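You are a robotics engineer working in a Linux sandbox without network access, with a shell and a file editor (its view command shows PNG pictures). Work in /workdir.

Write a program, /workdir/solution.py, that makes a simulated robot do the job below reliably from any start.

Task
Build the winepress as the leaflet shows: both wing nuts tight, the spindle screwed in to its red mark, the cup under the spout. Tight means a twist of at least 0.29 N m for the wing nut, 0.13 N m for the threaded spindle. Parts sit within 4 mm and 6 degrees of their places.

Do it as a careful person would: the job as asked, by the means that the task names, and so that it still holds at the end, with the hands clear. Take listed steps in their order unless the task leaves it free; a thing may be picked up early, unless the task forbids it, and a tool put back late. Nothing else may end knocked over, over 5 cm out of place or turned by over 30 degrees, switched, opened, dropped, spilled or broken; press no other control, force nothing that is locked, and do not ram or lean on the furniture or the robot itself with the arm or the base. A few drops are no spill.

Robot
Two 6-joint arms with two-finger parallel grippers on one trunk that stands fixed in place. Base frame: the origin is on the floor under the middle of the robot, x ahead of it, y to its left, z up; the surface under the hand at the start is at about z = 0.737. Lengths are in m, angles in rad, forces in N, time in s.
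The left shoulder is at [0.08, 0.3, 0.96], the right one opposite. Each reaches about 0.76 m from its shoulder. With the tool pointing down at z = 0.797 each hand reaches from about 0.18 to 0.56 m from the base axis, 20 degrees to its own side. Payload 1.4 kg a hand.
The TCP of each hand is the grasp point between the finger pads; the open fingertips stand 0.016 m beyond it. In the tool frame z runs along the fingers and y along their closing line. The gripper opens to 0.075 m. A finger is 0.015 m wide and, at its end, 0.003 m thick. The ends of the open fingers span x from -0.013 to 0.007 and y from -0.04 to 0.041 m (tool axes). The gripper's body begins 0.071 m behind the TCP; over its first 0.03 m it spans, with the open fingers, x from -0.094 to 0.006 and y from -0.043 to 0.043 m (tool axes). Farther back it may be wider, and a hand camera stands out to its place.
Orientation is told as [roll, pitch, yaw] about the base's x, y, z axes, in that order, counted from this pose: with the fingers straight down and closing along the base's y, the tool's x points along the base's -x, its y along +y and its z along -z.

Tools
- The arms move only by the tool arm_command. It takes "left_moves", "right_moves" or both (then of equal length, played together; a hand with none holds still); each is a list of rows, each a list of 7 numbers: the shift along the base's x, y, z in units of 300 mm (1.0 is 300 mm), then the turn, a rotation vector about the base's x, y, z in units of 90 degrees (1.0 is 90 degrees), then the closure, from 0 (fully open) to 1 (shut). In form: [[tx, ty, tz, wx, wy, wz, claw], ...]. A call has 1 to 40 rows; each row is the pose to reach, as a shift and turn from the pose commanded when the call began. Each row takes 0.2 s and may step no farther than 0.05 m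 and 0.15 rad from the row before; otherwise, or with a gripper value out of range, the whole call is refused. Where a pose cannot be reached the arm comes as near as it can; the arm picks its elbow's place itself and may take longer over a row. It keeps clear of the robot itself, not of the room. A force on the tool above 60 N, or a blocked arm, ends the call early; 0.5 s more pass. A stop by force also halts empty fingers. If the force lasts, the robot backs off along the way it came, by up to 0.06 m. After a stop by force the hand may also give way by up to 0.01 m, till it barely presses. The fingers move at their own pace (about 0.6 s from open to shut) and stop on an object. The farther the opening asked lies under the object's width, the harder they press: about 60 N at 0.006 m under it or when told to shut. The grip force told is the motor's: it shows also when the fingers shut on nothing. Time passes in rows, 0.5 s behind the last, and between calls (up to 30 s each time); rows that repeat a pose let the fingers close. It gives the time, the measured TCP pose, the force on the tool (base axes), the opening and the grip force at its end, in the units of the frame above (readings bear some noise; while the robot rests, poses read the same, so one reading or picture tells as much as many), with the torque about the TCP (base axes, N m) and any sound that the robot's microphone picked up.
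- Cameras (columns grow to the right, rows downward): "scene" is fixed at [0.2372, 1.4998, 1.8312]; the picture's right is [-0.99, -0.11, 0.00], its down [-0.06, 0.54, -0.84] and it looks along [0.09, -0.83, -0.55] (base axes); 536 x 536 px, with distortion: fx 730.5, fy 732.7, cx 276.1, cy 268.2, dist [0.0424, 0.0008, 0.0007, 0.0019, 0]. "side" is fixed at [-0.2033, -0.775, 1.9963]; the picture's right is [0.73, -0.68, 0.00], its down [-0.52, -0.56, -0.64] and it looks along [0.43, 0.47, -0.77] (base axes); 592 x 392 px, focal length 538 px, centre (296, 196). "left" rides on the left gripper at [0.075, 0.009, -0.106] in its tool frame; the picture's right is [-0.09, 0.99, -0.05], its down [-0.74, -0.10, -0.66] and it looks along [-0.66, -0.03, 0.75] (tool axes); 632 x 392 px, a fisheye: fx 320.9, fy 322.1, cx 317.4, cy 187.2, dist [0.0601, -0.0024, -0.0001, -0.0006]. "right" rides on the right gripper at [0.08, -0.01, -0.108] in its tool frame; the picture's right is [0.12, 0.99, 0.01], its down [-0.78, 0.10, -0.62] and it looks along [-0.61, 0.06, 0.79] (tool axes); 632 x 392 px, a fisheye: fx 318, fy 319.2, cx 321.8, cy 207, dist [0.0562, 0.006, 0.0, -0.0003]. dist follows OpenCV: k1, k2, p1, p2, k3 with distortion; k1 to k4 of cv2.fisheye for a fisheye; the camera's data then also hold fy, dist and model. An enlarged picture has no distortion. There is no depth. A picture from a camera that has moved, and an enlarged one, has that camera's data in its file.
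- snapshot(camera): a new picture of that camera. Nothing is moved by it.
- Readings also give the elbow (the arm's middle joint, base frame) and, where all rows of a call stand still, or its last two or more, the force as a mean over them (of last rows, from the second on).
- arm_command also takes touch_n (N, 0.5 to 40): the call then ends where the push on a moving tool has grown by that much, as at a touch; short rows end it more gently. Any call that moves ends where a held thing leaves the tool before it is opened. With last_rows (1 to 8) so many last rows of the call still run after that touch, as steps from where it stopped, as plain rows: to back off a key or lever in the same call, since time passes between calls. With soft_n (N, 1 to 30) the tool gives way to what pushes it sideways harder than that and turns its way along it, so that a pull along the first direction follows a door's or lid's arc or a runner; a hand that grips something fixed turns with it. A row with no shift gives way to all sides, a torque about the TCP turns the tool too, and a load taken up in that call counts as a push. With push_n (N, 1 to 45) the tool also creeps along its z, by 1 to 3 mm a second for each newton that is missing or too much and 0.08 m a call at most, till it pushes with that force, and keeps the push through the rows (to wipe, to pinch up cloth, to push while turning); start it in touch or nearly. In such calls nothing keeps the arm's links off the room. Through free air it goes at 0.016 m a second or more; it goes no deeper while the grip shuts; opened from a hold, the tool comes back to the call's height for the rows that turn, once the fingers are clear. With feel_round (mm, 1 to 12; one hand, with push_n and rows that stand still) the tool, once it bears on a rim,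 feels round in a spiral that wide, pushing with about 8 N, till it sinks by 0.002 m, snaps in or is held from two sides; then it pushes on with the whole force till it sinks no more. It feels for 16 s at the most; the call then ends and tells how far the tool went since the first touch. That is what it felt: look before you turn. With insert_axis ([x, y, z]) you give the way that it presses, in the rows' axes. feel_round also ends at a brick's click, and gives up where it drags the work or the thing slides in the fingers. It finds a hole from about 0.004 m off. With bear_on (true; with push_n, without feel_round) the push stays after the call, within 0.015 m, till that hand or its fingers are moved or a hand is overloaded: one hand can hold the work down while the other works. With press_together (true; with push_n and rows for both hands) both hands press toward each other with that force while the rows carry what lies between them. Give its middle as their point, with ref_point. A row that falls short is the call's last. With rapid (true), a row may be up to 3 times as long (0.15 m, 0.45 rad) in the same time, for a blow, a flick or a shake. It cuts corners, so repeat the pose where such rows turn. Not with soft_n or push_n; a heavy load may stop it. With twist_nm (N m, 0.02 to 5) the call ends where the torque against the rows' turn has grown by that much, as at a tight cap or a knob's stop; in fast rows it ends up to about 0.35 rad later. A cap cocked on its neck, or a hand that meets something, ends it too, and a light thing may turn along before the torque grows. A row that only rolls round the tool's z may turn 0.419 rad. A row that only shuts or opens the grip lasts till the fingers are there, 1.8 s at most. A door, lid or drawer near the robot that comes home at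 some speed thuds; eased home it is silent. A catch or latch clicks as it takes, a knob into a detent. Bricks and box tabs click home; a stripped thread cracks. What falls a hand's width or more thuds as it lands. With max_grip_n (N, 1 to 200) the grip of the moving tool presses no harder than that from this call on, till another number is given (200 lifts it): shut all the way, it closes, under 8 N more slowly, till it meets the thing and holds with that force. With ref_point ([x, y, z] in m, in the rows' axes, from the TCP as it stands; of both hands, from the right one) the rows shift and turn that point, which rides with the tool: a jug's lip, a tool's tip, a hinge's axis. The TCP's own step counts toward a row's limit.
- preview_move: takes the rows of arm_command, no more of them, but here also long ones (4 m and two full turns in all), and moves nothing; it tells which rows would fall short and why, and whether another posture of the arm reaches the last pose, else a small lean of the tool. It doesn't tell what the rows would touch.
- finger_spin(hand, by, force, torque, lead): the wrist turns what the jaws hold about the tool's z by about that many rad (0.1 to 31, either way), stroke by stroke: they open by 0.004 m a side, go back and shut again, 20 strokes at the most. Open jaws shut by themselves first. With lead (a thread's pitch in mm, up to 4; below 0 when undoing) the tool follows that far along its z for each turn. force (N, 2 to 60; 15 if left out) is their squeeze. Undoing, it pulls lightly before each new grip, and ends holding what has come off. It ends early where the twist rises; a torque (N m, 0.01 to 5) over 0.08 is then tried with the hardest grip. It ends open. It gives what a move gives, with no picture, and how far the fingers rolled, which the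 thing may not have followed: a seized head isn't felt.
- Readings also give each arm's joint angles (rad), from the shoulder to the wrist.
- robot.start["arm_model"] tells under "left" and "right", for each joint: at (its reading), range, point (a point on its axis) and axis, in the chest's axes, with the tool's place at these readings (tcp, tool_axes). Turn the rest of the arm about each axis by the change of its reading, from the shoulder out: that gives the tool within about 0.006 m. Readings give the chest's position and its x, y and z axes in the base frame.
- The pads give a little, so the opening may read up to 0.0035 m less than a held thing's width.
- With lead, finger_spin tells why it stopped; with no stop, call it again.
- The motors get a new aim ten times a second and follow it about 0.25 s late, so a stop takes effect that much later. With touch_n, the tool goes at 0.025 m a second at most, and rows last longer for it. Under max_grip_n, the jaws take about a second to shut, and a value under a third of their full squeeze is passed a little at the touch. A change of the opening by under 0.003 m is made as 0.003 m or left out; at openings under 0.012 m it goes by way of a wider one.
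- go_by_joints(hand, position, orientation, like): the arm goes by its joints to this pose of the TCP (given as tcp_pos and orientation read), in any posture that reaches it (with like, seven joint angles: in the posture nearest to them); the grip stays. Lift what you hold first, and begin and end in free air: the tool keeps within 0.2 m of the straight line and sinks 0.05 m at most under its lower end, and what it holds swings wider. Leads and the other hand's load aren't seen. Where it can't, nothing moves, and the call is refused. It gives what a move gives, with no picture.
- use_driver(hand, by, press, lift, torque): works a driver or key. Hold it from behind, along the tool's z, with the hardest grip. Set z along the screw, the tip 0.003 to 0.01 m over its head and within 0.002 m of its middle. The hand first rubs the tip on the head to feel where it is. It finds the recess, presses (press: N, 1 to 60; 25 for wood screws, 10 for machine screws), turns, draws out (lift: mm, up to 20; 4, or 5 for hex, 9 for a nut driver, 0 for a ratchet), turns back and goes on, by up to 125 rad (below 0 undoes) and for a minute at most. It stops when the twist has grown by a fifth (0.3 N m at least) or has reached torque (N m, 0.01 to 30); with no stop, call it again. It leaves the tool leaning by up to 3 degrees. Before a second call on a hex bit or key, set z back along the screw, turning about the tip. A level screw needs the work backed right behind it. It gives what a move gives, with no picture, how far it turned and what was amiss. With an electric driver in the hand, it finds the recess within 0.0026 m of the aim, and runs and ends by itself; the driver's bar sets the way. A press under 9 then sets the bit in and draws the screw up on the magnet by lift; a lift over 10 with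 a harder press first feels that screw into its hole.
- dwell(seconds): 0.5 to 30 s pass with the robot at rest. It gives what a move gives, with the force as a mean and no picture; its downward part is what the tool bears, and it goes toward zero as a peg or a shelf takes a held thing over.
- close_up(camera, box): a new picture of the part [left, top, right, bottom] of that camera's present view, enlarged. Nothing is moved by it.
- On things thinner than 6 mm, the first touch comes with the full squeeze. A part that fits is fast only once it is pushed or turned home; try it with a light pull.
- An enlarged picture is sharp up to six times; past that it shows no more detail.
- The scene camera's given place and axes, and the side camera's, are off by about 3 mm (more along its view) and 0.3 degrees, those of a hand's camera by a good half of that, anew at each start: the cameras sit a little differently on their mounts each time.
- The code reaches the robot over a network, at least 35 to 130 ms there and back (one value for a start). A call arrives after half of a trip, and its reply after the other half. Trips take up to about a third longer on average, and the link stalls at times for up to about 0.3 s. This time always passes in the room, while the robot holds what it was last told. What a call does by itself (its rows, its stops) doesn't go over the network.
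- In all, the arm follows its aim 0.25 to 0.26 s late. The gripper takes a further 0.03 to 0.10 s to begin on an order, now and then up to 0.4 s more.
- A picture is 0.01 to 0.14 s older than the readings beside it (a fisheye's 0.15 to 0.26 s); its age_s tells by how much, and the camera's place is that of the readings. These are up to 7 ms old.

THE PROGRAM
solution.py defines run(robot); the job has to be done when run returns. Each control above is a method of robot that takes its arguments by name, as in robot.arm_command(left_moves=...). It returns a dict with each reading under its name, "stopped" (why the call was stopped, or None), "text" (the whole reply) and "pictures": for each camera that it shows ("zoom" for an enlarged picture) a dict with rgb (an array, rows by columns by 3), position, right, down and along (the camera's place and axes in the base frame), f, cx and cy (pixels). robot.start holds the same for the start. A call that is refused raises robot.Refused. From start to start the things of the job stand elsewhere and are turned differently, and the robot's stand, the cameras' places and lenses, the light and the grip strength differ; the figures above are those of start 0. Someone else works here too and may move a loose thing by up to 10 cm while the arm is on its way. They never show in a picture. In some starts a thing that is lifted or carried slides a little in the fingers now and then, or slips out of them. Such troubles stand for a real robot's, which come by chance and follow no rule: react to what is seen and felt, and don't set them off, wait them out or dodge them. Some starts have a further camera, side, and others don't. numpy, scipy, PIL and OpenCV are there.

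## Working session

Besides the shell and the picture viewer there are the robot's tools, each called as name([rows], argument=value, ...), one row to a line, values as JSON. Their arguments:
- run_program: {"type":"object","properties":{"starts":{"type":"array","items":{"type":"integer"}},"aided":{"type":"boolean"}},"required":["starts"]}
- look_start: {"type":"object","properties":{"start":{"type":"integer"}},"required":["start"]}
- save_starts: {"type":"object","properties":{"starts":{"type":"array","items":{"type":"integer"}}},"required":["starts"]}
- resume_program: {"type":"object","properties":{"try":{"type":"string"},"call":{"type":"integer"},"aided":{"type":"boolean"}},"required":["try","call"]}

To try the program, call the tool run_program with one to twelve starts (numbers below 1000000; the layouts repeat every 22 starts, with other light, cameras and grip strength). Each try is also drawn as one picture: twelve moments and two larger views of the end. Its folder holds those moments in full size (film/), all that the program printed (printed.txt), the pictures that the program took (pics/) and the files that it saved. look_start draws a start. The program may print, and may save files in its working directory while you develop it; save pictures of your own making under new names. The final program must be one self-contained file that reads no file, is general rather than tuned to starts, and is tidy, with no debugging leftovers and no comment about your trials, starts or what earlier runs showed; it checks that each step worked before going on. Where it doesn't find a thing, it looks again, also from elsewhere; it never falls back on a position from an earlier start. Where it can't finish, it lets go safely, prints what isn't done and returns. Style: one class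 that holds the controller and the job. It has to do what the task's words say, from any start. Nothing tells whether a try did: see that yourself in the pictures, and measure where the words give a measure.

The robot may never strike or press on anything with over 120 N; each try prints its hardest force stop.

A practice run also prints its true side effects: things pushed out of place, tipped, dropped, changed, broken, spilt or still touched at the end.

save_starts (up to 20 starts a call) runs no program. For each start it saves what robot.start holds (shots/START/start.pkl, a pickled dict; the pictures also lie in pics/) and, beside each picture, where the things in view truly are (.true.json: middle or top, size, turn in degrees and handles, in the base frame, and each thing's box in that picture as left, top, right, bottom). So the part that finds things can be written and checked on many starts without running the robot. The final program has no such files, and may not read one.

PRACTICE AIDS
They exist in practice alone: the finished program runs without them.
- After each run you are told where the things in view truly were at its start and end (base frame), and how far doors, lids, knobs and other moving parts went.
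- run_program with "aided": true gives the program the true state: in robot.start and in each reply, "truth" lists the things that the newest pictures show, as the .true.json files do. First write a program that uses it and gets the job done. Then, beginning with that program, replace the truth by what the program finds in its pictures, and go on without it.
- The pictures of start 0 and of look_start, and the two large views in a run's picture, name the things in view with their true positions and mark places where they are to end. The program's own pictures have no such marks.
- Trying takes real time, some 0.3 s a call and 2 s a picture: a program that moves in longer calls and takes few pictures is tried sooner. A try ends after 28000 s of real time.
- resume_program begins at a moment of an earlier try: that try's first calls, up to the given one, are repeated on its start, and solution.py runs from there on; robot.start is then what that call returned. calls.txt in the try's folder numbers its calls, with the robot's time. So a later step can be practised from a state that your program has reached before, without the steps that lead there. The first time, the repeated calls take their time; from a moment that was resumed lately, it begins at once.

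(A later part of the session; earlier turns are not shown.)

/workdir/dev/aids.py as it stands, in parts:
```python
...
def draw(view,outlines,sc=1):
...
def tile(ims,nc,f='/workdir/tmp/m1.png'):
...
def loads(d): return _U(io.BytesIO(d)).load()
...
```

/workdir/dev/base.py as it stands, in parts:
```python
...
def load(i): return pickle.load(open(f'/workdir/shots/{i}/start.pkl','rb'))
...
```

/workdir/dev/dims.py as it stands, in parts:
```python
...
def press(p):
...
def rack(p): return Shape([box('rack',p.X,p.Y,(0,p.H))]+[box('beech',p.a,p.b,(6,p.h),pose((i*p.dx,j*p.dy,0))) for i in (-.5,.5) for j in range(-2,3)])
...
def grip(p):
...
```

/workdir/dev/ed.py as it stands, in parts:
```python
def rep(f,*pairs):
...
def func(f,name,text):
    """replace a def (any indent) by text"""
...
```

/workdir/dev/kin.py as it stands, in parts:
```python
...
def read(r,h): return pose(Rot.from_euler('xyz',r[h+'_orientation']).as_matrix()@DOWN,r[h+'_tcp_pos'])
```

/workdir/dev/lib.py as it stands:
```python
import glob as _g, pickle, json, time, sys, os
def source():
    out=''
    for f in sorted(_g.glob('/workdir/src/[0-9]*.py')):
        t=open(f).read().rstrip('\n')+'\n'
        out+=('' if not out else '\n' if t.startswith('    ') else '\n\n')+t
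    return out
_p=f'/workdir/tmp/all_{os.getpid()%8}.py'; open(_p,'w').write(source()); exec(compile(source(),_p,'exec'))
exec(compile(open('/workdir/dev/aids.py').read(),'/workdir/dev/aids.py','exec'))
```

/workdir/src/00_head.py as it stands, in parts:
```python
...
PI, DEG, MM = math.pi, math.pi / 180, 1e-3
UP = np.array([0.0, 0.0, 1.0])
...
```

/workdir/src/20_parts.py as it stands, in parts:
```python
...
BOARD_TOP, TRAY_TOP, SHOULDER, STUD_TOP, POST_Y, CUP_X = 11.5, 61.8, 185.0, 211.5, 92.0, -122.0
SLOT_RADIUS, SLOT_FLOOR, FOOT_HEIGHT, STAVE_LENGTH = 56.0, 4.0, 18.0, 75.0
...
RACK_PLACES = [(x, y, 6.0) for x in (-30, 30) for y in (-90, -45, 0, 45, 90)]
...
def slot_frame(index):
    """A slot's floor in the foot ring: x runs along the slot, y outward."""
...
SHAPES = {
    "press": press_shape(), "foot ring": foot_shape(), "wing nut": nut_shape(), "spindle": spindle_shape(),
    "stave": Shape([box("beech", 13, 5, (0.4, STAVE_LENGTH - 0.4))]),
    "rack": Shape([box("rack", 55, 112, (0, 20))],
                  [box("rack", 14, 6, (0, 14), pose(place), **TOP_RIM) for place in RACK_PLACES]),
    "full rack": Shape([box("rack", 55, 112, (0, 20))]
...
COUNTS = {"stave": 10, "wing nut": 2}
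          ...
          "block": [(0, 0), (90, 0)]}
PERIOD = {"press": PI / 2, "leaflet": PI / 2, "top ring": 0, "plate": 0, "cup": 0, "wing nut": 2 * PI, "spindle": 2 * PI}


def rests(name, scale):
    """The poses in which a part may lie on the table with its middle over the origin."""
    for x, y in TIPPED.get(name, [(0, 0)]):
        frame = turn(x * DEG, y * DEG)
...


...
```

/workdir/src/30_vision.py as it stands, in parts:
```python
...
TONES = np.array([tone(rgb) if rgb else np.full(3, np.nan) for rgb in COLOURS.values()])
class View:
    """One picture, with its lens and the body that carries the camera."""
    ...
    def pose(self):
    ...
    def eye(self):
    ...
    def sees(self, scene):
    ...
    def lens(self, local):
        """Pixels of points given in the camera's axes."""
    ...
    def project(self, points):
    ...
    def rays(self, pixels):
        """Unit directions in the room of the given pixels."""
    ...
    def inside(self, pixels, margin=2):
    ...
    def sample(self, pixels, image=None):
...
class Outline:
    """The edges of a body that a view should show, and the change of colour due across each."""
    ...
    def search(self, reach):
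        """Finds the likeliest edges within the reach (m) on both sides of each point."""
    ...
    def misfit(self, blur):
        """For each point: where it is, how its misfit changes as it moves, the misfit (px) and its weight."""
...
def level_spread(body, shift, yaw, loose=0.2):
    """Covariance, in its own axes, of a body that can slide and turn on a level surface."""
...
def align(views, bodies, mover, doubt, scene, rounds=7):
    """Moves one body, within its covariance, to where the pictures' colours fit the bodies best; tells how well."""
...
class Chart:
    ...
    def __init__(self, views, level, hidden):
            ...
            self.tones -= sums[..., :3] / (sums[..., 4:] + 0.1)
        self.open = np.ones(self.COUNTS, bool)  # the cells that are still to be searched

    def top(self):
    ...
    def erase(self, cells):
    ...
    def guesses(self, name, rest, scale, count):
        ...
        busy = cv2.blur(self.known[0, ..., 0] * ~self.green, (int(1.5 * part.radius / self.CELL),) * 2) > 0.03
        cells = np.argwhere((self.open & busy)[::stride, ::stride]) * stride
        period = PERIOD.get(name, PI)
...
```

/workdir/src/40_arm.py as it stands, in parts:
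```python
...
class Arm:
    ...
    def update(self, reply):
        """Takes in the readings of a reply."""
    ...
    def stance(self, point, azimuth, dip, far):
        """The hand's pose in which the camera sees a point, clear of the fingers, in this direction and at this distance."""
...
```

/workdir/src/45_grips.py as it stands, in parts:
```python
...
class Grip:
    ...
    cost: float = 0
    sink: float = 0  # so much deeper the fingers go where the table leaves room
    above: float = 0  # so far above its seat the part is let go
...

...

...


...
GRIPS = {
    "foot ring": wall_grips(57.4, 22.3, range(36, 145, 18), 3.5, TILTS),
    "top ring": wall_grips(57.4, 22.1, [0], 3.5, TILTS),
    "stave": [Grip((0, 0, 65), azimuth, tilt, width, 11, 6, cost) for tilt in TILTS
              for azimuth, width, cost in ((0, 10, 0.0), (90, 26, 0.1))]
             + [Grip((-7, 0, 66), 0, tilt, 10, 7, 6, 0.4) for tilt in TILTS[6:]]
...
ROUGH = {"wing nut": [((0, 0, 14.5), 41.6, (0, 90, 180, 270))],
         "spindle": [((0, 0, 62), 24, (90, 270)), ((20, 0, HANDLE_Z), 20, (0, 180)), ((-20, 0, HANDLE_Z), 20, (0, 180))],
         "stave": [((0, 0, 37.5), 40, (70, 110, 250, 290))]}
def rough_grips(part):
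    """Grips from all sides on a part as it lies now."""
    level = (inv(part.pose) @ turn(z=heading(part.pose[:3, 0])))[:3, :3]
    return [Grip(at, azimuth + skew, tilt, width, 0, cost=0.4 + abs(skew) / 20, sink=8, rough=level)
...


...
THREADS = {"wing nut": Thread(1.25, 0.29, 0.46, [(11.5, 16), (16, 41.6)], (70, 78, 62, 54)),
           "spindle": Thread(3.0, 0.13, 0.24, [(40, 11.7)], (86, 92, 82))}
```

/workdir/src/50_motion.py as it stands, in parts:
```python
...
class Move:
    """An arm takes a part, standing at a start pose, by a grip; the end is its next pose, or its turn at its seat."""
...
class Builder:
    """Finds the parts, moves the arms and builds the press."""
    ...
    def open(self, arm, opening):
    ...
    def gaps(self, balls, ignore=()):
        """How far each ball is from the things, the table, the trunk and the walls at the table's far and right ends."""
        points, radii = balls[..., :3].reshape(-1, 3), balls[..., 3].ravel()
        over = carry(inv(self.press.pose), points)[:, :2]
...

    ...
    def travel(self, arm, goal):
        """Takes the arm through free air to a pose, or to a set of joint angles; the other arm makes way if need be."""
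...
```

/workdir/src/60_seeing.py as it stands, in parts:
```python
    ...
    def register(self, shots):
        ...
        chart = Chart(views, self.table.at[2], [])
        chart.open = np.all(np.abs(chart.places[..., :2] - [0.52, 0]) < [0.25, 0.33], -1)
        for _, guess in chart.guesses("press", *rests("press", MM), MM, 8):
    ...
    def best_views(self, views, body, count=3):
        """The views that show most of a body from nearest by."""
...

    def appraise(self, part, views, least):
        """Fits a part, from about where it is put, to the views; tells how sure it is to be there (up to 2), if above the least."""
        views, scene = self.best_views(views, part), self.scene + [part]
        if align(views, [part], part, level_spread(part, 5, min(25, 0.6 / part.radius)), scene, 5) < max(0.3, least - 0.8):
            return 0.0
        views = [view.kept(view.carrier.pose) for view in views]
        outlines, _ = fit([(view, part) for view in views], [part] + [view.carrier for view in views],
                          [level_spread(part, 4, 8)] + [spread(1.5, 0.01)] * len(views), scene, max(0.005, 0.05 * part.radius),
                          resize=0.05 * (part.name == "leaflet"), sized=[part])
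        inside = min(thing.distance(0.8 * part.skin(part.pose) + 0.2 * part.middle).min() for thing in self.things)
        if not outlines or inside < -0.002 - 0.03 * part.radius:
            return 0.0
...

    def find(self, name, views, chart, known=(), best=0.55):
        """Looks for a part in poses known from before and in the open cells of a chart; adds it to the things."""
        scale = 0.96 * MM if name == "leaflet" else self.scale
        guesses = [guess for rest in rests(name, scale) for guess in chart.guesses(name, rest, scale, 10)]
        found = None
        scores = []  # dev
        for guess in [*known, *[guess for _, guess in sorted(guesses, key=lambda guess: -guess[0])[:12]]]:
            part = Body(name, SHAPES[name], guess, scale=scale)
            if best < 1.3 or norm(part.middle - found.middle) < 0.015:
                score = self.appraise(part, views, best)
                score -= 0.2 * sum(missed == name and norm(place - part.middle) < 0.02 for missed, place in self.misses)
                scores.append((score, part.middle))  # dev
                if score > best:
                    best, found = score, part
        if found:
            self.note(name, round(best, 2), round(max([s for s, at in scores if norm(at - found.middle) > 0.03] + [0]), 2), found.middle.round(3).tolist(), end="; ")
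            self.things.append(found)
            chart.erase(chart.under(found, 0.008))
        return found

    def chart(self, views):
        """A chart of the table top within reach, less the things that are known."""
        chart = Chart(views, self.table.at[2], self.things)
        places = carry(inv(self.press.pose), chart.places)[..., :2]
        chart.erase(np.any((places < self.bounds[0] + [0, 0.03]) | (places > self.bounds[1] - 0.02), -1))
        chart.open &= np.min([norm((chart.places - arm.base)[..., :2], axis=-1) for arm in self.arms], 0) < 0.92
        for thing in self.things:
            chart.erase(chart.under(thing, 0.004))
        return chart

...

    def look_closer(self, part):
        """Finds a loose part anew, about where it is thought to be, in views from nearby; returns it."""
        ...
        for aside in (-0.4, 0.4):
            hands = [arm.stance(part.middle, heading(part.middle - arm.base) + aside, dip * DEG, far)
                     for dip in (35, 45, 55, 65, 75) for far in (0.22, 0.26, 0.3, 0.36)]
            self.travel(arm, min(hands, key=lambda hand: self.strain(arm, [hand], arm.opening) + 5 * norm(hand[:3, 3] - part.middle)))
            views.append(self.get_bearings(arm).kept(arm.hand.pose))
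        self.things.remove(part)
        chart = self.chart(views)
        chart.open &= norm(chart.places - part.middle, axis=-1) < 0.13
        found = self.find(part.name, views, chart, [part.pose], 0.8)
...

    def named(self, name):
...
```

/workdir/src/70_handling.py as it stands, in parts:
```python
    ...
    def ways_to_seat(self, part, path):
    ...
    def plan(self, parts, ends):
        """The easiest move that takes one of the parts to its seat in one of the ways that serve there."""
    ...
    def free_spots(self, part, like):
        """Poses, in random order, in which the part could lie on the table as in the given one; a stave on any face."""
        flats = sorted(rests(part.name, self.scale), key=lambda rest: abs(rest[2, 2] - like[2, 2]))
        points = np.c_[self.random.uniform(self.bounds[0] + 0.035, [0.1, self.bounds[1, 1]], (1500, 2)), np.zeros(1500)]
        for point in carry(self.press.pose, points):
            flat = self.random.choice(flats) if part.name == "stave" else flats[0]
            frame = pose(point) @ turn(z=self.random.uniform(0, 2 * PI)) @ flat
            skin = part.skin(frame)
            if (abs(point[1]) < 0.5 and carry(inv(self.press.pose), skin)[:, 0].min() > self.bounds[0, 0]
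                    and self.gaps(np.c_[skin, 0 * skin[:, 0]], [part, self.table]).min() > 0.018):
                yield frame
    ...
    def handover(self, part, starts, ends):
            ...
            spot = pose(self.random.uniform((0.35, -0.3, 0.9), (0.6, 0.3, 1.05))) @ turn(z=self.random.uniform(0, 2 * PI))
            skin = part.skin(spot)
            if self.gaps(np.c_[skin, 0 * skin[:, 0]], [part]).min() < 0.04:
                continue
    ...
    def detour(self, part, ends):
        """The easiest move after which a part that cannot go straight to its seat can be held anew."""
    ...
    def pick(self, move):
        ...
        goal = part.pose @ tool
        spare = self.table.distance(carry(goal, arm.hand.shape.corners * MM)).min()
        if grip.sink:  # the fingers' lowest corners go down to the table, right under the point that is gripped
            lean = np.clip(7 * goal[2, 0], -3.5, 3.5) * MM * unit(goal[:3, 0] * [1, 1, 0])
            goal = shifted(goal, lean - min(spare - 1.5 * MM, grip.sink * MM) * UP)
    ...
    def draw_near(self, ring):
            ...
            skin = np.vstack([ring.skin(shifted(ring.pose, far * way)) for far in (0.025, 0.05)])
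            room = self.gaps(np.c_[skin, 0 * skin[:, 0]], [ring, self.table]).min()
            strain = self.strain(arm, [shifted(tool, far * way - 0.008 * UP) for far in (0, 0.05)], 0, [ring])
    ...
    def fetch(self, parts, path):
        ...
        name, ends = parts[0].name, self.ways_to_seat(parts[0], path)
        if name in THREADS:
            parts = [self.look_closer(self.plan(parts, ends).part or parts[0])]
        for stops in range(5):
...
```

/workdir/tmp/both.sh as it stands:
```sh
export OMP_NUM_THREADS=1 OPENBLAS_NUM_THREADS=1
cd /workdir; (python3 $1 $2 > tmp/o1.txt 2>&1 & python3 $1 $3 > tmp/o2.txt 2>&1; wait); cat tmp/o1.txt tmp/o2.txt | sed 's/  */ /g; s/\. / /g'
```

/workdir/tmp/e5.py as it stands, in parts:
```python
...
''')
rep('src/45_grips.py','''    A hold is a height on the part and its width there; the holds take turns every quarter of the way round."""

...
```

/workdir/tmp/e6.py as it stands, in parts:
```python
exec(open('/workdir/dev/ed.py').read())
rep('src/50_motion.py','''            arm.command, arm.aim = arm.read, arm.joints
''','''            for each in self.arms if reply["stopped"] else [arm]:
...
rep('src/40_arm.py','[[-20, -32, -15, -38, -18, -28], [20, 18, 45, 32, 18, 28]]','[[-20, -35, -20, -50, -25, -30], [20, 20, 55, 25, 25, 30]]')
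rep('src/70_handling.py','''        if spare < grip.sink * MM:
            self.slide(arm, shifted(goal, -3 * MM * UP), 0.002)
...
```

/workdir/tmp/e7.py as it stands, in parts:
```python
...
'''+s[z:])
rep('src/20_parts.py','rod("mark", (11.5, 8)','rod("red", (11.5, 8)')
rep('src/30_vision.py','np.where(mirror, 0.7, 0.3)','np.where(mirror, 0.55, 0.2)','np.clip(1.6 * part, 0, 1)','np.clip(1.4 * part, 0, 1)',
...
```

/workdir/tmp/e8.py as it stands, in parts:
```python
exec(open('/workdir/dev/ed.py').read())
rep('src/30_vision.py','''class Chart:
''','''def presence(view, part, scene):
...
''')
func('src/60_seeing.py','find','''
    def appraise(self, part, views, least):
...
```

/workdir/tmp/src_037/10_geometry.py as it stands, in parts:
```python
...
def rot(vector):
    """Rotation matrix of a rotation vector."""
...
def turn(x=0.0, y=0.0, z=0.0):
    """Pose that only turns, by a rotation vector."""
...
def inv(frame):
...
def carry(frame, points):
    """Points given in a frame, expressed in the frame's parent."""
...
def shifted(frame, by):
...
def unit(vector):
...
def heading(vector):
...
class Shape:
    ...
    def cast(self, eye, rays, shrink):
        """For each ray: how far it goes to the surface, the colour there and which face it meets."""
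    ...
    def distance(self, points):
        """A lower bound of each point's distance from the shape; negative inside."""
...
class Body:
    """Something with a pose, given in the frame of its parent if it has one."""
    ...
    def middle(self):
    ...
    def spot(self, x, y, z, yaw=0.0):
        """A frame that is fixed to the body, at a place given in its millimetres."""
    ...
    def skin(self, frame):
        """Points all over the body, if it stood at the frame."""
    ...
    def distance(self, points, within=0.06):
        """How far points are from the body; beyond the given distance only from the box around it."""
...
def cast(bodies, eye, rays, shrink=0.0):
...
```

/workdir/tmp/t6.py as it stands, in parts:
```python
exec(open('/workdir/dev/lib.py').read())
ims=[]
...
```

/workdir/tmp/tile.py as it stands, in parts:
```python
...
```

View /workdir/tmp/a.png

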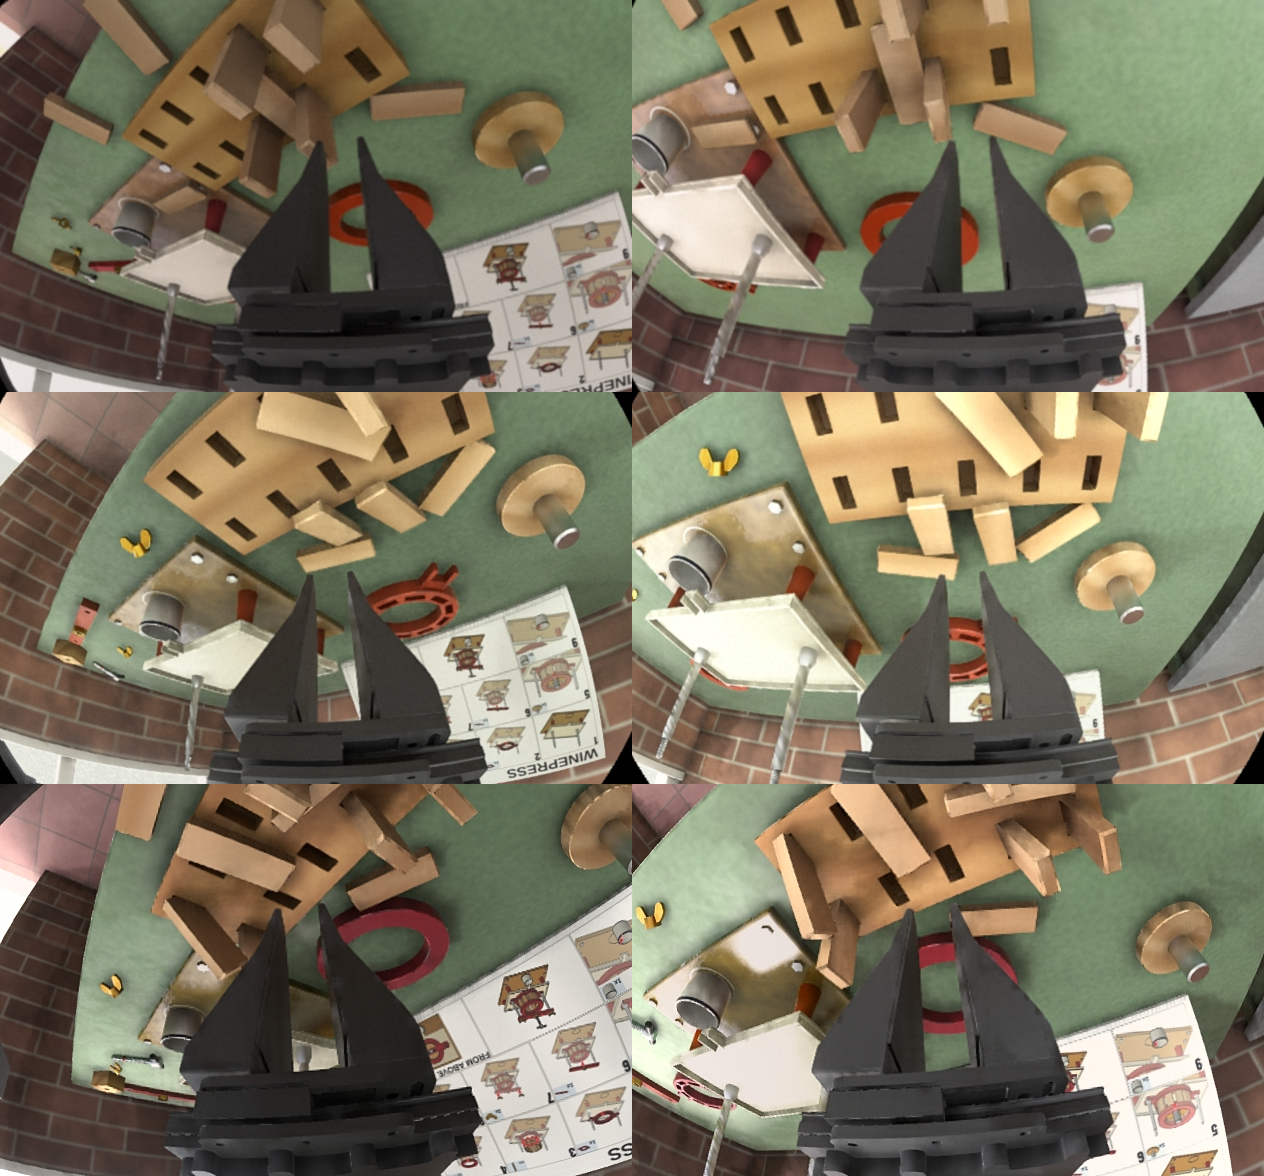

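```bash
cd /workdir && cp -r src tmp/src_042 && python3 - <<'E'
exec(open('dev/ed.py').read())
rep('src/20_parts.py','''PERIOD = {''','''FALLEN = {"beam": [(90, 0)], "cup": [(87, 0)], "plate": [(126, 0)]}
PERIOD = {''','def rests(name, scale):','def rests(name, scale, fallen=False):','TIPPED.get(name, [(0, 0)]):','TIPPED.get(name, [(0, 0)]) + FALLEN.get(name, []) * fallen:')
open('src/35_search.py','w').write('''class Surplus:
    """What a view shows beyond a known scene: edges, by their doubled direction, and the colours of a missing part."""

    def __init__(self, view, scene, shape):
        self.view, size = view, tuple(view.size)
        coarse = np.stack(np.mgrid[:view.size[1] // 4, :view.size[0] // 4][::-1], -1) * 4 + 1.5
        depth, paint, normal = [image.reshape(*coarse.shape[:2], -1) for image in
                                cast(view.sees(scene), view.eye, view.rays(coarse.reshape(-1, 2)))]
        depth = np.minimum(depth, 2).astype(np.float32)
        steps = cv2.morphologyEx(np.dstack([30 * depth, paint + normal]), cv2.MORPH_GRADIENT, np.ones((3, 3)))
        plain = cv2.resize((steps.max(-1) < 0.7).astype(np.float32), size)[..., None]
        down, right = np.gradient(np.log(view.rgb + 10), axis=(0, 1))
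        edges = np.stack([right ** 2 - down ** 2, 2 * right * down, right ** 2 + down ** 2], -1).sum(2)
        change = view.tones - cv2.resize(np.nan_to_num(TONES[paint[..., 0]]), size)
        light = np.median(change[cv2.resize(depth, size) < 1], 0)
        own = np.min([norm(view.tones - light - TONES[colour], axis=-1) for colour in set(shape.colours)], 0)
        colour = np.clip((norm(change - light, axis=-1) - own) / 0.4, -0.5, 0.5) * np.exp(-(own / 0.5) ** 2)
        self.image = np.dstack([edges[..., :2] / (edges[..., 2:] + 0.05 ** 2) * (0.35 + 0.65 * plain),
                                0.4 * colour, cv2.resize(depth, size)]).astype(np.float32)

    def scores(self, frames, edges, blur):
        """For a part with these edges (m) at each of the frames: the evidence for it, and the weight of that."""
        image = np.dstack([cv2.GaussianBlur(self.image[..., :3], (0, 0), blur), self.image[..., 3]])
        frames, result = (inv(self.view.pose) @ frames).astype(np.float32), np.zeros((2, len(frames)))
        shown = self.view.inside(self.view.lens(frames[:, :3, 3]))
        if shown.any():
            axes = frames[shown, :3, :3].transpose(0, 2, 1)
            points = edges[:, :3] @ axes + frames[shown, None, :3, 3]
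            pixels, far = self.view.lens(points), norm(points, axis=-1)
            x, y = np.moveaxis(self.view.lens(points + edges[:, 3:] @ axes) - pixels, -1, 0)
            cosine, sine, colour, depth = np.moveaxis(self.view.sample(pixels, image), -1, 0)
            weight = (far < depth + 0.01) * self.view.inside(pixels) / far ** 2
            worth = colour - (cosine * (x * x - y * y) + sine * 2 * x * y) / (x * x + y * y + 1e-3)
            result[:, shown] = (worth * weight).mean(1), weight.mean(1)
        return result


def bedded(part, places, ground, random):
    """Poses in which a part, turned at random, comes to lie at the places; ground tells the height under points."""
    tips = [turn(*angle * DEG * way) for angle in (0, 7, 14, 21, 29, 38, 48) for way in np.r_[np.eye(2), -np.eye(2)]][3:]
    frames = np.array([tip @ shifted(part.pose, -part.middle) for tip in tips])
    skins = np.array([part.skin(frame)[::len(part.shape.skin) // 40 + 1] for frame in frames], np.float32)
    spins = np.tile(np.eye(4), (len(places), 1, 1))
    spins[:, :3, :3] = Rotation.from_rotvec(random.uniform(0, 2 * PI, (len(places), 1)) * UP).as_matrix()
    under = ground(skins[0] @ spins[:, :3, :3].transpose(0, 2, 1) + places[:, None])
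    heights = (under[:, None] - skins[..., 2]).max(-1)
    spins[:, :3, 3] = np.c_[places[:, :2], heights.min(1)]
    return spins @ frames[heights.argmin(1)]


def fallen_guesses(name, scale, views, scene, chart):
    """The likeliest poses of a part that may have fallen over, or onto other things, within the chart's range."""
    random, shape = np.random.default_rng(0), SHAPES[name]
    cells, heights = chart.places[chart.range], chart.places[..., 2].astype(np.float32)
    depth = cast(scene, cells[0] + 20 * UP, unit(cells - cells[0] - 20 * UP))[0]
    heights[chart.range] += np.maximum(norm(cells - cells[0] - 20 * UP, axis=1) - depth, 0)
    raised = cv2.blur(heights, (2 * int(shape.radius * scale / chart.CELL),) * 2)[chart.range] > cells[0, 2] + 1e-4
    cells, heights = cells[raised | (name in FALLEN)], cv2.erode(heights, np.ones((2, 2)))
    if not len(cells):
        return []

    def ground(points):
        return heights.take(np.round((points[..., :2] - chart.CORNER) / chart.CELL).astype(int) @ [chart.COUNTS[1], 1], mode="clip")

    def ranked(frames, count, blur):
        edges = (scale * shape.edges[np.linspace(0, len(shape.edges) - 1, count).astype(int)]).astype(np.float32)
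        evidence, weight = sum(surplus.scores(frames, edges, blur) for surplus in surpluses)
        return frames[np.argsort(-evidence / (weight + 6))]

    surpluses, kept = [Surplus(view, scene, shape) for view in views], []
    for rest in rests(name, scale, True):
        for some in np.array_split(np.tile(cells, (10, 1)), len(cells) // 2000 + 1):
            frames = bedded(Body(name, shape, rest, scale=scale), some + random.normal(0, 0.001, some.shape), ground, random)
            kept.append(ranked(frames, 24, 2.5)[:len(frames) // 300 + 10])
    frames, found = np.vstack(kept), []
    for wide in (1.0, 0.7, 0.4):
        steps = [pose(random.normal(0, 0.002 * wide, 3), rot(random.normal(0, 0.07 * wide, 3))) for _ in range(15)]
        steps = pose(scale * shape.middle) @ np.array(steps + [np.eye(4)]) @ pose(-scale * shape.middle)
        frames = ranked((frames[:2000, None] @ steps).reshape(-1, 4, 4), 48, 0.5 + 1.5 * wide)[:int(1000 * wide)]
    while len(frames) and len(found) < 8:
        found.append(frames[0])
        frames = frames[norm((frames - frames[0]) @ np.r_[scale * shape.middle, 1], axis=1) > 0.005]
    return found
''')
rep('src/30_vision.py','''        self.open = np.ones(self.COUNTS, bool)  # the cells that are still to be searched
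''','''        self.range = np.ones(self.COUNTS, bool)  # the cells that are to be searched
        self.open = np.ones(self.COUNTS, bool)  # the cells that nothing known takes up
''','(self.open & busy)','(self.range & self.open & busy)')
rep('src/60_seeing.py','chart.open = np.all(','chart.range = np.all(','chart.open &= np.min(','chart.range = chart.open & (np.min(','for arm in self.arms], 0) < 0.92','for arm in self.arms], 0) < 0.92)','chart.open &= norm(','chart.range &= norm(',
'''        if align(views, [part], part, level_spread(part, 5, min(25, 0.6 / part.radius)), scene, 5) < max(0.3, least - 0.8):
            return 0.0
''','''        if not fallen and align(views, [part], part, level_spread(part, 5, min(25, 0.6 / part.radius)), scene, 5) < max(0.3, least - 0.8):
            return 0.0
''','def appraise(self, part, views, least):','def appraise(self, part, views, least, fallen=False):','[level_spread(part, 4, 8)] +','[level_spread(part, 4, 8, 3 if fallen else 0.2)] +')
E
cat > tmp/t7.py <<'E'
exec(open('/workdir/dev/lib.py').read())
for f in sys.argv[1:]:
    d,at,V,true=pickle.load(open(f'runs/042_start{f}.pkl','rb')); b=Builder.__new__(Builder); b.__dict__.update(loads(d)); b.robot=None
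    V=[View(p,Body('hand',b.arms[0].hand.shape,h),m) for p,h,m in V]
    T=np.array([t['centre'] for t in true if 'stave' in t['name']]); fs=[]
    for k in range(6):
        ch=b.chart(V); ch.range&=norm(ch.places-at,axis=-1)<0.2; t=time.time()
        G=fallen_guesses('stave',b.scale,V,b.scene,ch); t=time.time()-t; R=[]
        for g in G:
            p=Body('stave',SHAPES['stave'],g,scale=b.scale); b.detail=(0,0,0); s=b.appraise(p,V,0,True); R.append((s,p,b.detail))
        j=int(np.argmax([r[0] for r in R])); s,p,det=R[j]; e=T-p.middle; e=e[norm(e,axis=1).argmin()]
        print(f,j,f'{s:.2f}',np.round(det,2),'err',(e/MM).round(),'z',round((p.middle-b.table.at)[2]/MM),f'{t:.0f}s'); b.things.append(p); fs.append(p)
        if s<0.6: break
    tile([draw(v,[o for o in (Outline(v,p,v.sees(b.scene)) for p in fs) if len(o)>5 and (o.search(.001),o.misfit(.0003))]) for v in V[1:2]],1,f'tmp/d{f.replace("/","_")}.png')
E
bash tmp/both.sh tmp/t7.py "13/drop7 2/drop7" "0/drop7 7/drop7" | cut -c1-150
```

```text
13/drop7 2 1.43 [0.8 0.63 0.94] err [-2 -4 7.] z 6 2s
13/drop7 2 1.27 [0.62 0.65 0.98] err [-0 -4 5.] z 27 2s
13/drop7 6 1.09 [0.63 0.46 0.89] err [-20 -6 -7.] z 19 2s
13/drop7 3 1.05 [0.66 0.39 1.02] err [ 14 -22 -21.] z 33 2s
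13/drop7 7 1.41 [0.87 0.54 0.91] err [ 18 -39 -56.] z 68 2s
13/drop7 6 1.26 [0.73 0.53 0.86] err [ 15 -50 -44.] z 56 2s
2/drop7 7 1.39 [0.7 0.69 1.01] err [2 0 3.] z 28 3s
2/drop7 0 1.33 [0.73 0.59 1 ] err [ 1 -1 4.] z 17 3s
2/drop7 3 1.33 [0.79 0.67 0.71] err [ 0 -2 6.] z 4 3s
2/drop7 2 1.12 [0.62 0.5 1 ] err [-0 0 4.] z 20 3s
2/drop7 4 1.58 [0.84 0.74 0.92] err [ 0 -0 5.] z 5 3s
2/drop7 0 1.13 [0.66 0.53 0.75] err [102 151 13.] z 18 3s
0/drop7 1 1.38 [0.91 0.47 0.9 ] err [ -2 7 -17.] z 24 3s
0/drop7 4 1.32 [0.67 0.65 1 ] err [ 4 -1 1.] z 26 3s
0/drop7 0 1.26 [0.74 0.7 0.67] err [1 1 3.] z 4 3s
0/drop7 2 1.20 [0.83 0.37 0.87] err [ 11 -33 -60.] z 66 3s
0/drop7 5 1.18 [0.75 0.43 1 ] err [ 58 4 -48.] z 92 3s
0/drop7 0 1.22 [0.89 0.34 0.96] err [ 69 19 -65.] z 110 2s
7/drop7 2 1.48 [0.82 0.66 0.93] err [1 0 5.] z 5 3s
7/drop7 6 1.49 [0.77 0.71 0.86] err [-0 0 5.] z 4 3s
7/drop7 7 1.33 [0.78 0.64 0.74] err [1 2 5.] z 4 3s
7/drop7 7 0.99 [0.59 0.4 0.95] err [ 17 31 -19.] z 28 3s
7/drop7 4 1.22 [0.71 0.63 0.71] err [ 1 -2 5.] z 26 3s
7/drop7 1 1.15 [0.75 0.49 0.73] err [ -70 84 -165.] z 174 3s
```

```bash
cd /workdir && python3 tmp/tile.py tmp/a.png 2 1 tmp/d13_drop7.png tmp/d2_drop7.png tmp/d0_drop7.png tmp/d7_drop7.png
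```

```text
(no output)
```

View /workdir/tmp/a.png

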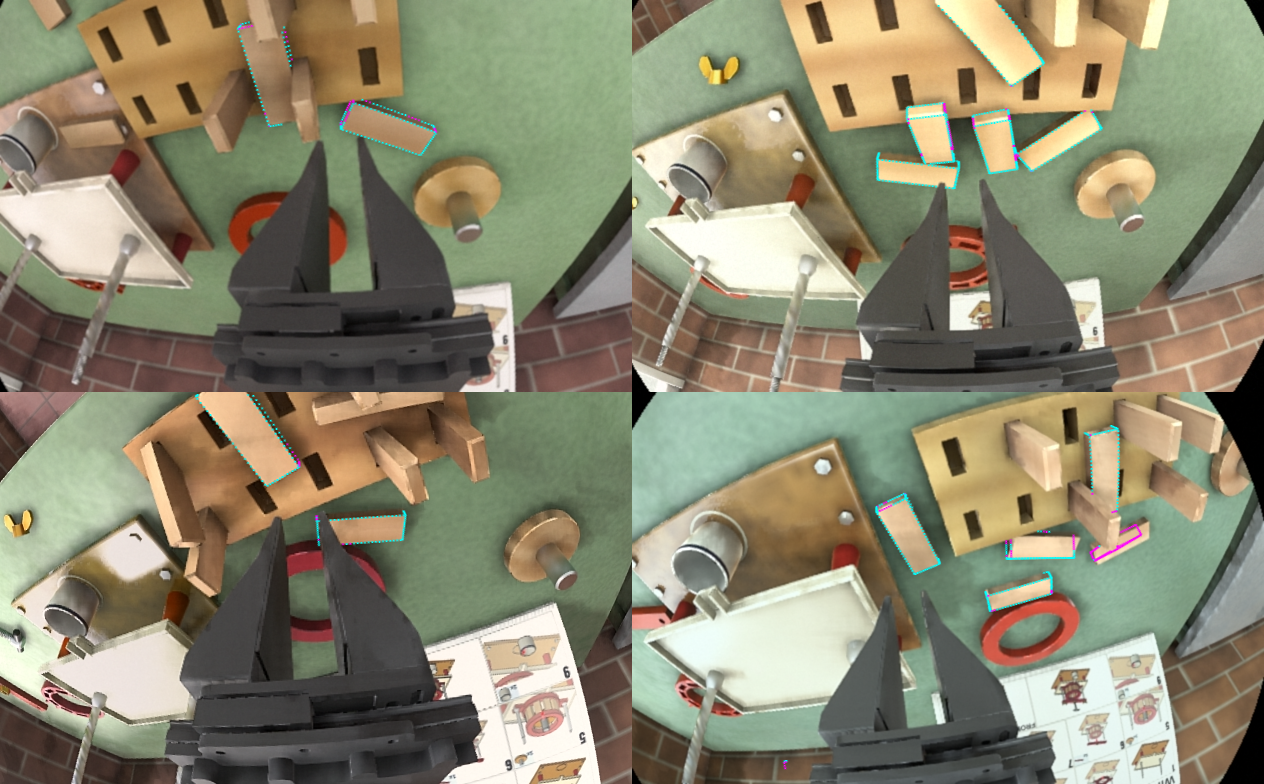

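```bash
cd /workdir && python3 - <<'E'
exec(open('dev/ed.py').read())
rep('src/35_search.py','self.view.inside(pixels) / far ** 2','self.view.inside(pixels) * np.minimum(0.35 / far, 1) ** 2','(weight + 6)','(weight + 1.5)',
'''    tips = [turn(*angle * DEG * way) for angle in (0, 7, 14, 21, 29, 38, 48) for way in np.r_[np.eye(2), -np.eye(2)]][3:]''',
'''    tips = [turn(*angle * DEG * way) for way in np.r_[np.eye(2), -np.eye(2)] for angle in (0, 7, 14, 21, 30, 42)]''',
'''    heights = (under[:, None] - skins[..., 2]).max(-1)
''','''    heights = (under[:, None] - skins[..., 2]).max(-1).reshape(len(places), 4, -1)
    heights[..., 1:] += np.cumsum(np.diff(heights) > 0, -1)  # it tips only as far as that lowers it
    heights = heights.reshape(len(places), -1)
''')
rep('src/60_seeing.py','if not outlines or inside <','if len(outlines) <= fallen or inside <')
E
bash tmp/both.sh tmp/t7.py "13/drop7 2/drop7 13/drop2 13/drop5" "0/drop7 7/drop7 0/drop1 7/drop2" | cut -c1-150 | sed 's/drop//' | paste - - 
```

```text
13/7 0 1.31 [0.79 0.69 0.68] err [-3 -4 8.] z 4 2s	13/7 5 1.13 [0.62 0.64 0.7 ] err [-1 -5 5.] z 27 2s
13/7 0 0.00 [0 0 0] err [-12 -15 -14.] z 26 2s	2/7 0 1.33 [0.73 0.59 1 ] err [ 1 -1 4.] z 17 3s
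2/7 6 1.33 [0.79 0.67 0.71] err [ 0 -2 6.] z 4 3s	2/7 1 1.12 [0.61 0.5 0.98] err [-0 0 5.] z 19 3s
2/7 2 1.48 [0.83 0.75 0.73] err [0 0 6.] z 4 3s	2/7 1 1.40 [0.7 0.7 1 ] err [3 0 4.] z 28 3s
2/7 0 0.53 [0.21 0.33 0.78] err [ 51 12 -14.] z 24 3s	13/2 5 0.95 [0.45 0.5 0.93] err [-119 57 -153.] z 202 3s
13/2 5 1.01 [0.71 0.29 0.98] err [ -99 25 -158.] z 207 2s	13/2 1 1.22 [0.77 0.45 0.99] err [ -67 3 -137.] z 186 3s
13/2 7 0.97 [0.68 0.28 1.02] err [ -67 12 -156.] z 205 2s	13/2 0 0.97 [0.54 0.58 0.66] err [ 0 -4 6.] z 26 2s
13/2 4 0.83 [0.55 0.28 0.92] err [-131 101 -146.] z 195 2s	13/5 0 1.11 [0.64 0.47 0.97] err [-25 -19 -15.] z 27 3s
13/5 6 1.43 [0.78 0.65 0.8 ] err [-0 -4 7.] z 25 3s	13/5 0 0.00 [0 0 0] err [ 9 -22 -16.] z 28 3s
0/7 1 1.30 [0.74 0.68 0.71] err [2 1 3.] z 4 3s	0/7 0 1.36 [0.68 0.68 1.02] err [ 3 -1 1.] z 26 3s
0/7 0 0.00 [0 0 0] err [ -2 8 -19.] z 25 3s	7/7 1 1.48 [0.82 0.66 0.93] err [1 0 5.] z 5 3s
7/7 5 1.49 [0.78 0.71 0.84] err [2 1 3.] z 6 3s	7/7 3 1.54 [0.86 0.68 0.81] err [ 1 -0 4.] z 5 3s
7/7 7 1.10 [0.73 0.38 0.87] err [ 16 32 -19.] z 28 3s	7/7 0 1.25 [0.72 0.63 0.73] err [ 2 -1 3.] z 27 3s
7/7 5 0.92 [0.55 0.38 0.8 ] err [ -58 79 -167.] z 176 3s	0/1 0 0.90 [0.52 0.55 0.64] err [-9 -4 8.] z 27 3s
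0/1 2 0.82 [0.48 0.34 1 ] err [-5 19 20.] z 23 3s	0/1 4 0.67 [0.33 0.48 0.63] err [-16 114 37.] z 7 3s
0/1 0 0.75 [0.47 0.29 1.07] err [ 32 -14 31.] z 13 3s	0/1 1 0.65 [0.26 0.39 0.94] err [30 -4 13.] z 32 3s
0/1 4 0.76 [0.24 0.52 0.95] err [ -5 112 21.] z 23 3s	7/2 2 1.34 [0.75 0.59 0.8 ] err [ 3 -1 2.] z 7 3s
7/2 1 1.13 [0.52 0.61 0.95] err [-0 -2 4.] z 55 3s	7/2 1 1.29 [0.87 0.42 0.93] err [-147 105 -133.] z 180 3s
7/2 6 0.96 [0.52 0.49 0.76] err [-138 133 -120.] z 167 3s	7/2 3 1.06 [0.82 0.4 0.67] err [-176 145 -121.] z 168 3s
7/2 2 1.09 [0.87 0.37 0.68] err [-147 157 -125.] z 134 3s	
```

```bash
cd /workdir && python3 - <<'E'
exec(open('dev/ed.py').read())
func('src/60_seeing.py','find','''    def find(self, name, views, chart, known=(), best=0.55):
        """Looks for a part in poses known from before, on the open table and then on other things; adds it to the things."""
        scale, found = 0.96 * MM if name == "leaflet" else self.scale, None
        guesses = [guess for rest in rests(name, scale) for guess in chart.guesses(name, rest, scale, 10)]
        guesses = [*known, *[guess for _, guess in sorted(guesses, key=lambda guess: -guess[0])[:12]]]
        scores = []  # dev
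        for fallen in (False, True):
            if fallen:
                may_have = best < 1.2 and name in GRIPS and self.surveys > 1
                guesses = fallen_guesses(name, scale, views, self.scene, chart) if may_have else []
            for guess in guesses:
                part = Body(name, SHAPES[name], guess, scale=scale)
                if best < 1.3 or norm(part.middle - found.middle) < 0.015:
                    score = self.appraise(part, views, best, fallen) - 0.1 * fallen
                    score -= 0.2 * sum(missed == name and norm(place - part.middle) < 0.02 for missed, place in self.misses)
                    scores.append((score, part.middle))  # dev
                    if score > max(best, 0.75 * fallen):
                        best, found = score, part
        if found:
            self.note(name, round(best, 2), round(max([s for s, at in scores if norm(at - found.middle) > 0.03] + [0]), 2), found.middle.round(3).tolist(), end="; ")
            self.things.append(found)
            chart.erase(chart.under(found, 0.008))
        return found
''')
rep('src/60_seeing.py','''            chart.erase(chart.under(thing, 0.004))
        return chart''','''            cells = chart.under(thing, 0.004)
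            chart.erase(cells)
            chart.range &= ~cells | (thing.name != "leaflet")
        return chart''',
'''            hands = [arm.stance(part.middle, heading(part.middle - arm.base) + aside, dip * DEG, far)
                     for dip in (35, 45, 55, 65, 75) for far in (0.22, 0.26, 0.3, 0.36)]
            self.travel(arm, min(hands, key=lambda hand: self.strain(arm, [hand], arm.opening) + 5 * norm(hand[:3, 3] - part.middle)))
''','''            self.travel(arm, self.vantage(arm, part, aside))
''','''    def look_closer(self, part):''','''    def vantage(self, arm, part, aside):
        """A pose of the hand in which its camera sees a part from nearby, about this far round it from the arm's base."""
        others, skin, moves = [thing for thing in self.things if thing is not part], part.skin(part.pose), []
        for share, dip, far in itertools.product((0.2, 1, 1.8), range(35, 120, 10), (0.22, 0.26, 0.3, 0.36)):
            hand = arm.stance(part.middle, heading(part.middle - arm.base) + share * aside, dip * DEG, far)
            eye = carry(hand, arm.mount[:3, 3])
            hidden = np.mean(cast(others, eye, unit(skin - eye))[0] < norm(skin - eye, axis=1) - 0.005)
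            strain = self.strain(arm, [hand, shifted(hand, -0.015 * UP)], arm.opening)
            moves.append(Move(strain + 5 * far + 2 * hidden + 0.6 * abs(share - 1) + 0.004 * abs(dip - 55), end=hand))
        return min(moves).end

    def look_closer(self, part):''')
rep('src/50_motion.py','"""How far each ball is from','"""How far each ball or point is from','balls[..., 3].ravel()','balls[..., 3:].sum(-1).ravel()')
rep('src/70_handling.py','self.gaps(np.c_[skin, 0 * skin[:, 0]], [part, self.table])','self.gaps(skin, [part, self.table])',
'''            skin = part.skin(spot)
            if self.gaps(np.c_[skin, 0 * skin[:, 0]], [part]).min() < 0.04:''','''            if self.gaps(part.skin(spot), [part]).min() < 0.04:''',
'self.gaps(np.c_[skin, 0 * skin[:, 0]], [ring, self.table])','self.gaps(skin, [ring, self.table])',
'''        spare = self.table.distance(carry(goal, arm.hand.shape.corners * MM)).min()
        if grip.sink:  # the fingers' lowest corners go down to the table, right under the point that is gripped
''','''        lowered = carry(goal, arm.hand.shape.corners * MM) - np.arange(0.25, 12, 0.5)[:, None, None] * MM * UP
        spare = 0.5 * MM * np.cumprod(self.gaps(lowered, [part]).min(1) > 0).sum()
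        if grip.sink:  # the fingers' lowest corners go down to what the part lies on, right under the point that is gripped
''',
'''could lie on the table as in the given one; a stave on any face."""
        flats = sorted(rests(part.name, self.scale), key=lambda rest: abs(rest[2, 2] - like[2, 2]))
''','''could lie on the table: as is usual, or as in the given one."""
        flats = list(rests(part.name, self.scale, True))
        if part.name != "stave":
            flats = [flats[0], min(flats, key=lambda rest: abs(rest[2, 2] - like[2, 2]))]
''','''            flat = self.random.choice(flats) if part.name == "stave" else flats[0]
            frame = pose(point) @ turn(z=self.random.uniform(0, 2 * PI)) @ flat
''','''            frame = pose(point) @ turn(z=self.random.uniform(0, 2 * PI)) @ self.random.choice(flats)
''','''        if name in THREADS:
            parts = [self.look_closer''','''        if name in ROUGH and not parts[0].parent:
            parts = [self.look_closer''')
rep('src/45_grips.py','turn(z=heading(part.pose[:3, 0])))[:3, :3]','turn(z=heading(np.cross(UP, part.pose[:3, 2]) + 0.3 * part.pose[:3, 0])))[:3, :3]',
 'so much deeper the fingers go where the table leaves room','so much deeper the fingers go where there is room')
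E
cat > tmp/t7.py <<'E'
exec(open('/workdir/dev/lib.py').read())
for f in sys.argv[1:]:
    d,at,V,true=pickle.load(open(f'runs/042_start{f}.pkl','rb')); b=Builder.__new__(Builder); b.__dict__.update(loads(d)); b.robot=None; b.surveys=2; b.misses=[]
    V=[View(p,Body('hand',b.arms[0].hand.shape,h),m) for p,h,m in V]; N=[]; Builder.note=lambda s,*a,**k: N.append(a)
    T=np.array([t['centre'] for t in true if 'stave' in t['name']]); rack=b.named('rack')[0]; fs=[]
    while len(b.named('stave'))<10:
        ch=b.chart(V); ch.range&=norm(ch.places-at,axis=-1)<0.25
        p=b.find('stave',V,ch,[rack.spot(*x).pose for x in RACK_PLACES],0.8)
        if not p: break
        e=T-p.middle; e=e[norm(e,axis=1).argmin()]; fs.append((p,N[-1][1],e))
    for s in b.named('stave'): b.things.remove(s)
    foot=b.named('foot ring')[0]; foot.parent,foot.local=b.press,b.press.spot(0,0,TRAY_TOP,PI/2).local; b.things.remove(b.named('cup')[0])
    b.things+=[Body('stave',SHAPES['stave'],foot.local@foot.spot(*slot_frame(k)[:3,3],k*36*DEG).local,b.press,b.scale) for k in range(1,10)]
    slot=[foot.spot(*slot_frame(0)[:2,3],z,0) for z in (FOOT_HEIGHT,SLOT_FLOOR)]
    for p,s,e in fs:
        b.things.append(p); ends=b.ways_to_seat(p,slot); m=b.plan([p],ends); dt=b.detour(p,ends); arm=b.arms[0]
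        print(f,s,'err',(e/MM).round(),'z',round((p.middle-b.table.at)[2]/MM),'up',p.pose[2,:3].round(1),f'{m.strain:.1f} {dt.strain:.1f}',[round(b.strain(arm,[b.vantage(arm,p,a)],0.004),1) for a in (-.4,.4)]); b.things.remove(p)
E
bash tmp/both.sh tmp/t7.py "13/drop7 2/drop7" "0/drop7 7/drop7" | cut -c1-150 | sed 's/drop//; s/np.float64//g'
```

```text
13/7 1.42 err [-2 -4 7.] z 5 up [0 1 0.] inf 4.0 [(0.5), (0.5)]
13/7 1.04 err [ -7 -26 -16.] z 28 up [ 0.2 -0.8 0.5] 3.3 3.5 [(0.6), (0.6)]
13/7 1.59 err [ 2 -3 7.] z 5 up [-0 1 -0.] inf 5.3 [(0.5), (0.5)]
13/7 1.5 err [ 0 -2 7.] z 5 up [-0 1 0.] 3.3 5.9 [(0.6), (0.6)]
13/7 1.12 err [ 28 -40 -24.] z 36 up [0 0 1.] 1.2 2.7 [(0.6), (0.6)]
13/7 1.01 err [-0 -5 5.] z 27 up [0 1 0.] inf 3.4 [(0.4), (0.4)]
2/7 1.47 err [0 0 5.] z 5 up [ 0 1 -0.] inf 5.0 [(0.5), (0.5)]
2/7 1.33 err [93 92 -7.] z 39 up [-0 0 1.] 1.2 2.6 [(0.5), (0.5)]
2/7 1.34 err [185 181 -15.] z 39 up [0 0 1.] 1.1 2.7 [(0.5), (0.6)]
2/7 1.32 err [ 1 -2 5.] z 5 up [0 1 0.] 4.0 4.9 [(0.4), (0.4)]
2/7 1.31 err [ 65 -25 36.] z 14 up [-1 -0 0.] 2.6 3.6 [(0.5), (0.4)]
2/7 1.32 err [ 1 -1 3.] z 18 up [-0 0.9 0.3] inf 3.8 [(0.4), (0.4)]
2/7 1.3 err [2 0 3.] z 29 up [-0 1 0.] inf 4.0 [(0.4), (0.4)]
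2/7 1.27 err [-0 0 5.] z 19 up [-0 0.9 -0.4] inf 7.5 [(0.4), (0.4)]
0/7 1.42 err [2 1 1.] z 5 up [0 1 0.] inf 5.3 [(0.4), (0.4)]
0/7 1.63 err [ 3 -1 2.] z 5 up [0 1 0.] 3.0 4.8 [(0.5), (0.5)]
0/7 1.26 err [ 3 -0 3.] z 25 up [ 0 1 -0.] inf 5.0 [(0.5), (0.5)]
0/7 0.81 err [ 4 -4 1.] z 43 up [ 0 -0 1.] 1.3 2.4 [(0.5), (0.4)]
7/7 1.56 err [-1 -2 4.] z 5 up [ 0 1 -0.] 3.1 4.1 [(0.4), (0.4)]
7/7 1.47 err [1 0 4.] z 5 up [0 1 0.] inf inf [(0.4), (0.4)]
7/7 1.51 err [ 1 -0 4.] z 5 up [ 0 1 -0.] inf 5.2 [(0.4), (0.4)]
7/7 1.47 err [1 0 4.] z 5 up [ 0 1 -0.] 4.7 7.3 [(0.4), (0.4)]
7/7 1.35 err [197 199 -28.] z 37 up [-0 0 1.] 1.3 2.4 [(0.5), (0.6)]
```

```bash
cd /workdir && cat > tmp/t8.py <<'E'
exec(open('/workdir/dev/lib.py').read())
ims=[]
for f in sys.argv[1:]:
    d,at,V,true=pickle.load(open(f'runs/042_start{f}.pkl','rb')); b=Builder.__new__(Builder); b.__dict__.update(loads(d)); b.robot=None; b.surveys=2; b.misses=[]
    V=[View(p,Body('hand',b.arms[0].hand.shape,h),m) for p,h,m in V]; N=[]; Builder.note=lambda s,*a,**k: N.append(a)
    T=np.array([t['centre'] for t in true if 'stave' in t['name']]); rack=b.named('rack')[0]; fs=[]
    while len(b.named('stave'))<10:
        ch=b.chart(V); ch.range&=norm(ch.places-at,axis=-1)<0.25
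        p=b.find('stave',V,ch,[rack.spot(*x).pose for x in RACK_PLACES],0.8)
        if not p: break
        e=norm(T-p.middle,axis=1).min(); fs.append(('X' if e>.012 else '')+f'{N[-1][1]}')
        if e>.012:
            b.things.remove(p); W=b.best_views(V,p); b.things.append(p)
            for v in V:
                o=Outline(v,p,v.sees(b.scene),90); c=v.project(p.middle); s=64/(v.focal[0]*.075/norm(v.eye-p.middle))
                im=cv2.warpAffine(v.picture['rgb'],np.array([[s,0,64-s*c[0]],[0,s,64-s*c[1]]]),(128,128),flags=cv2.INTER_CUBIC)
                for u in ((o.pixels-c)*s+64).round().astype(int):
                    if 0<=u.min() and u.max()<128: im[u[1],u[0]]=(0,0,255) if v in W else (255,0,0)
                ims.append(im)
    print(f,*fs)
if ims: tile(ims,9,f'tmp/e{len(sys.argv[1])}.png')
E
bash tmp/both.sh tmp/t8.py "13/drop7 2/drop7" "0/drop7 7/drop7"; python3 tmp/tile.py tmp/a.png 1 1 tmp/e8.png tmp/e7.png
```

```text
13/drop7 1.42 X1.04 1.59 1.5 X1.12 1.01
2/drop7 1.47 X1.33 X1.34 1.32 X1.31 1.32 1.3 1.27
0/drop7 1.42 1.63 1.26 0.81
7/drop7 1.56 1.47 1.51 1.47 X1.35
```

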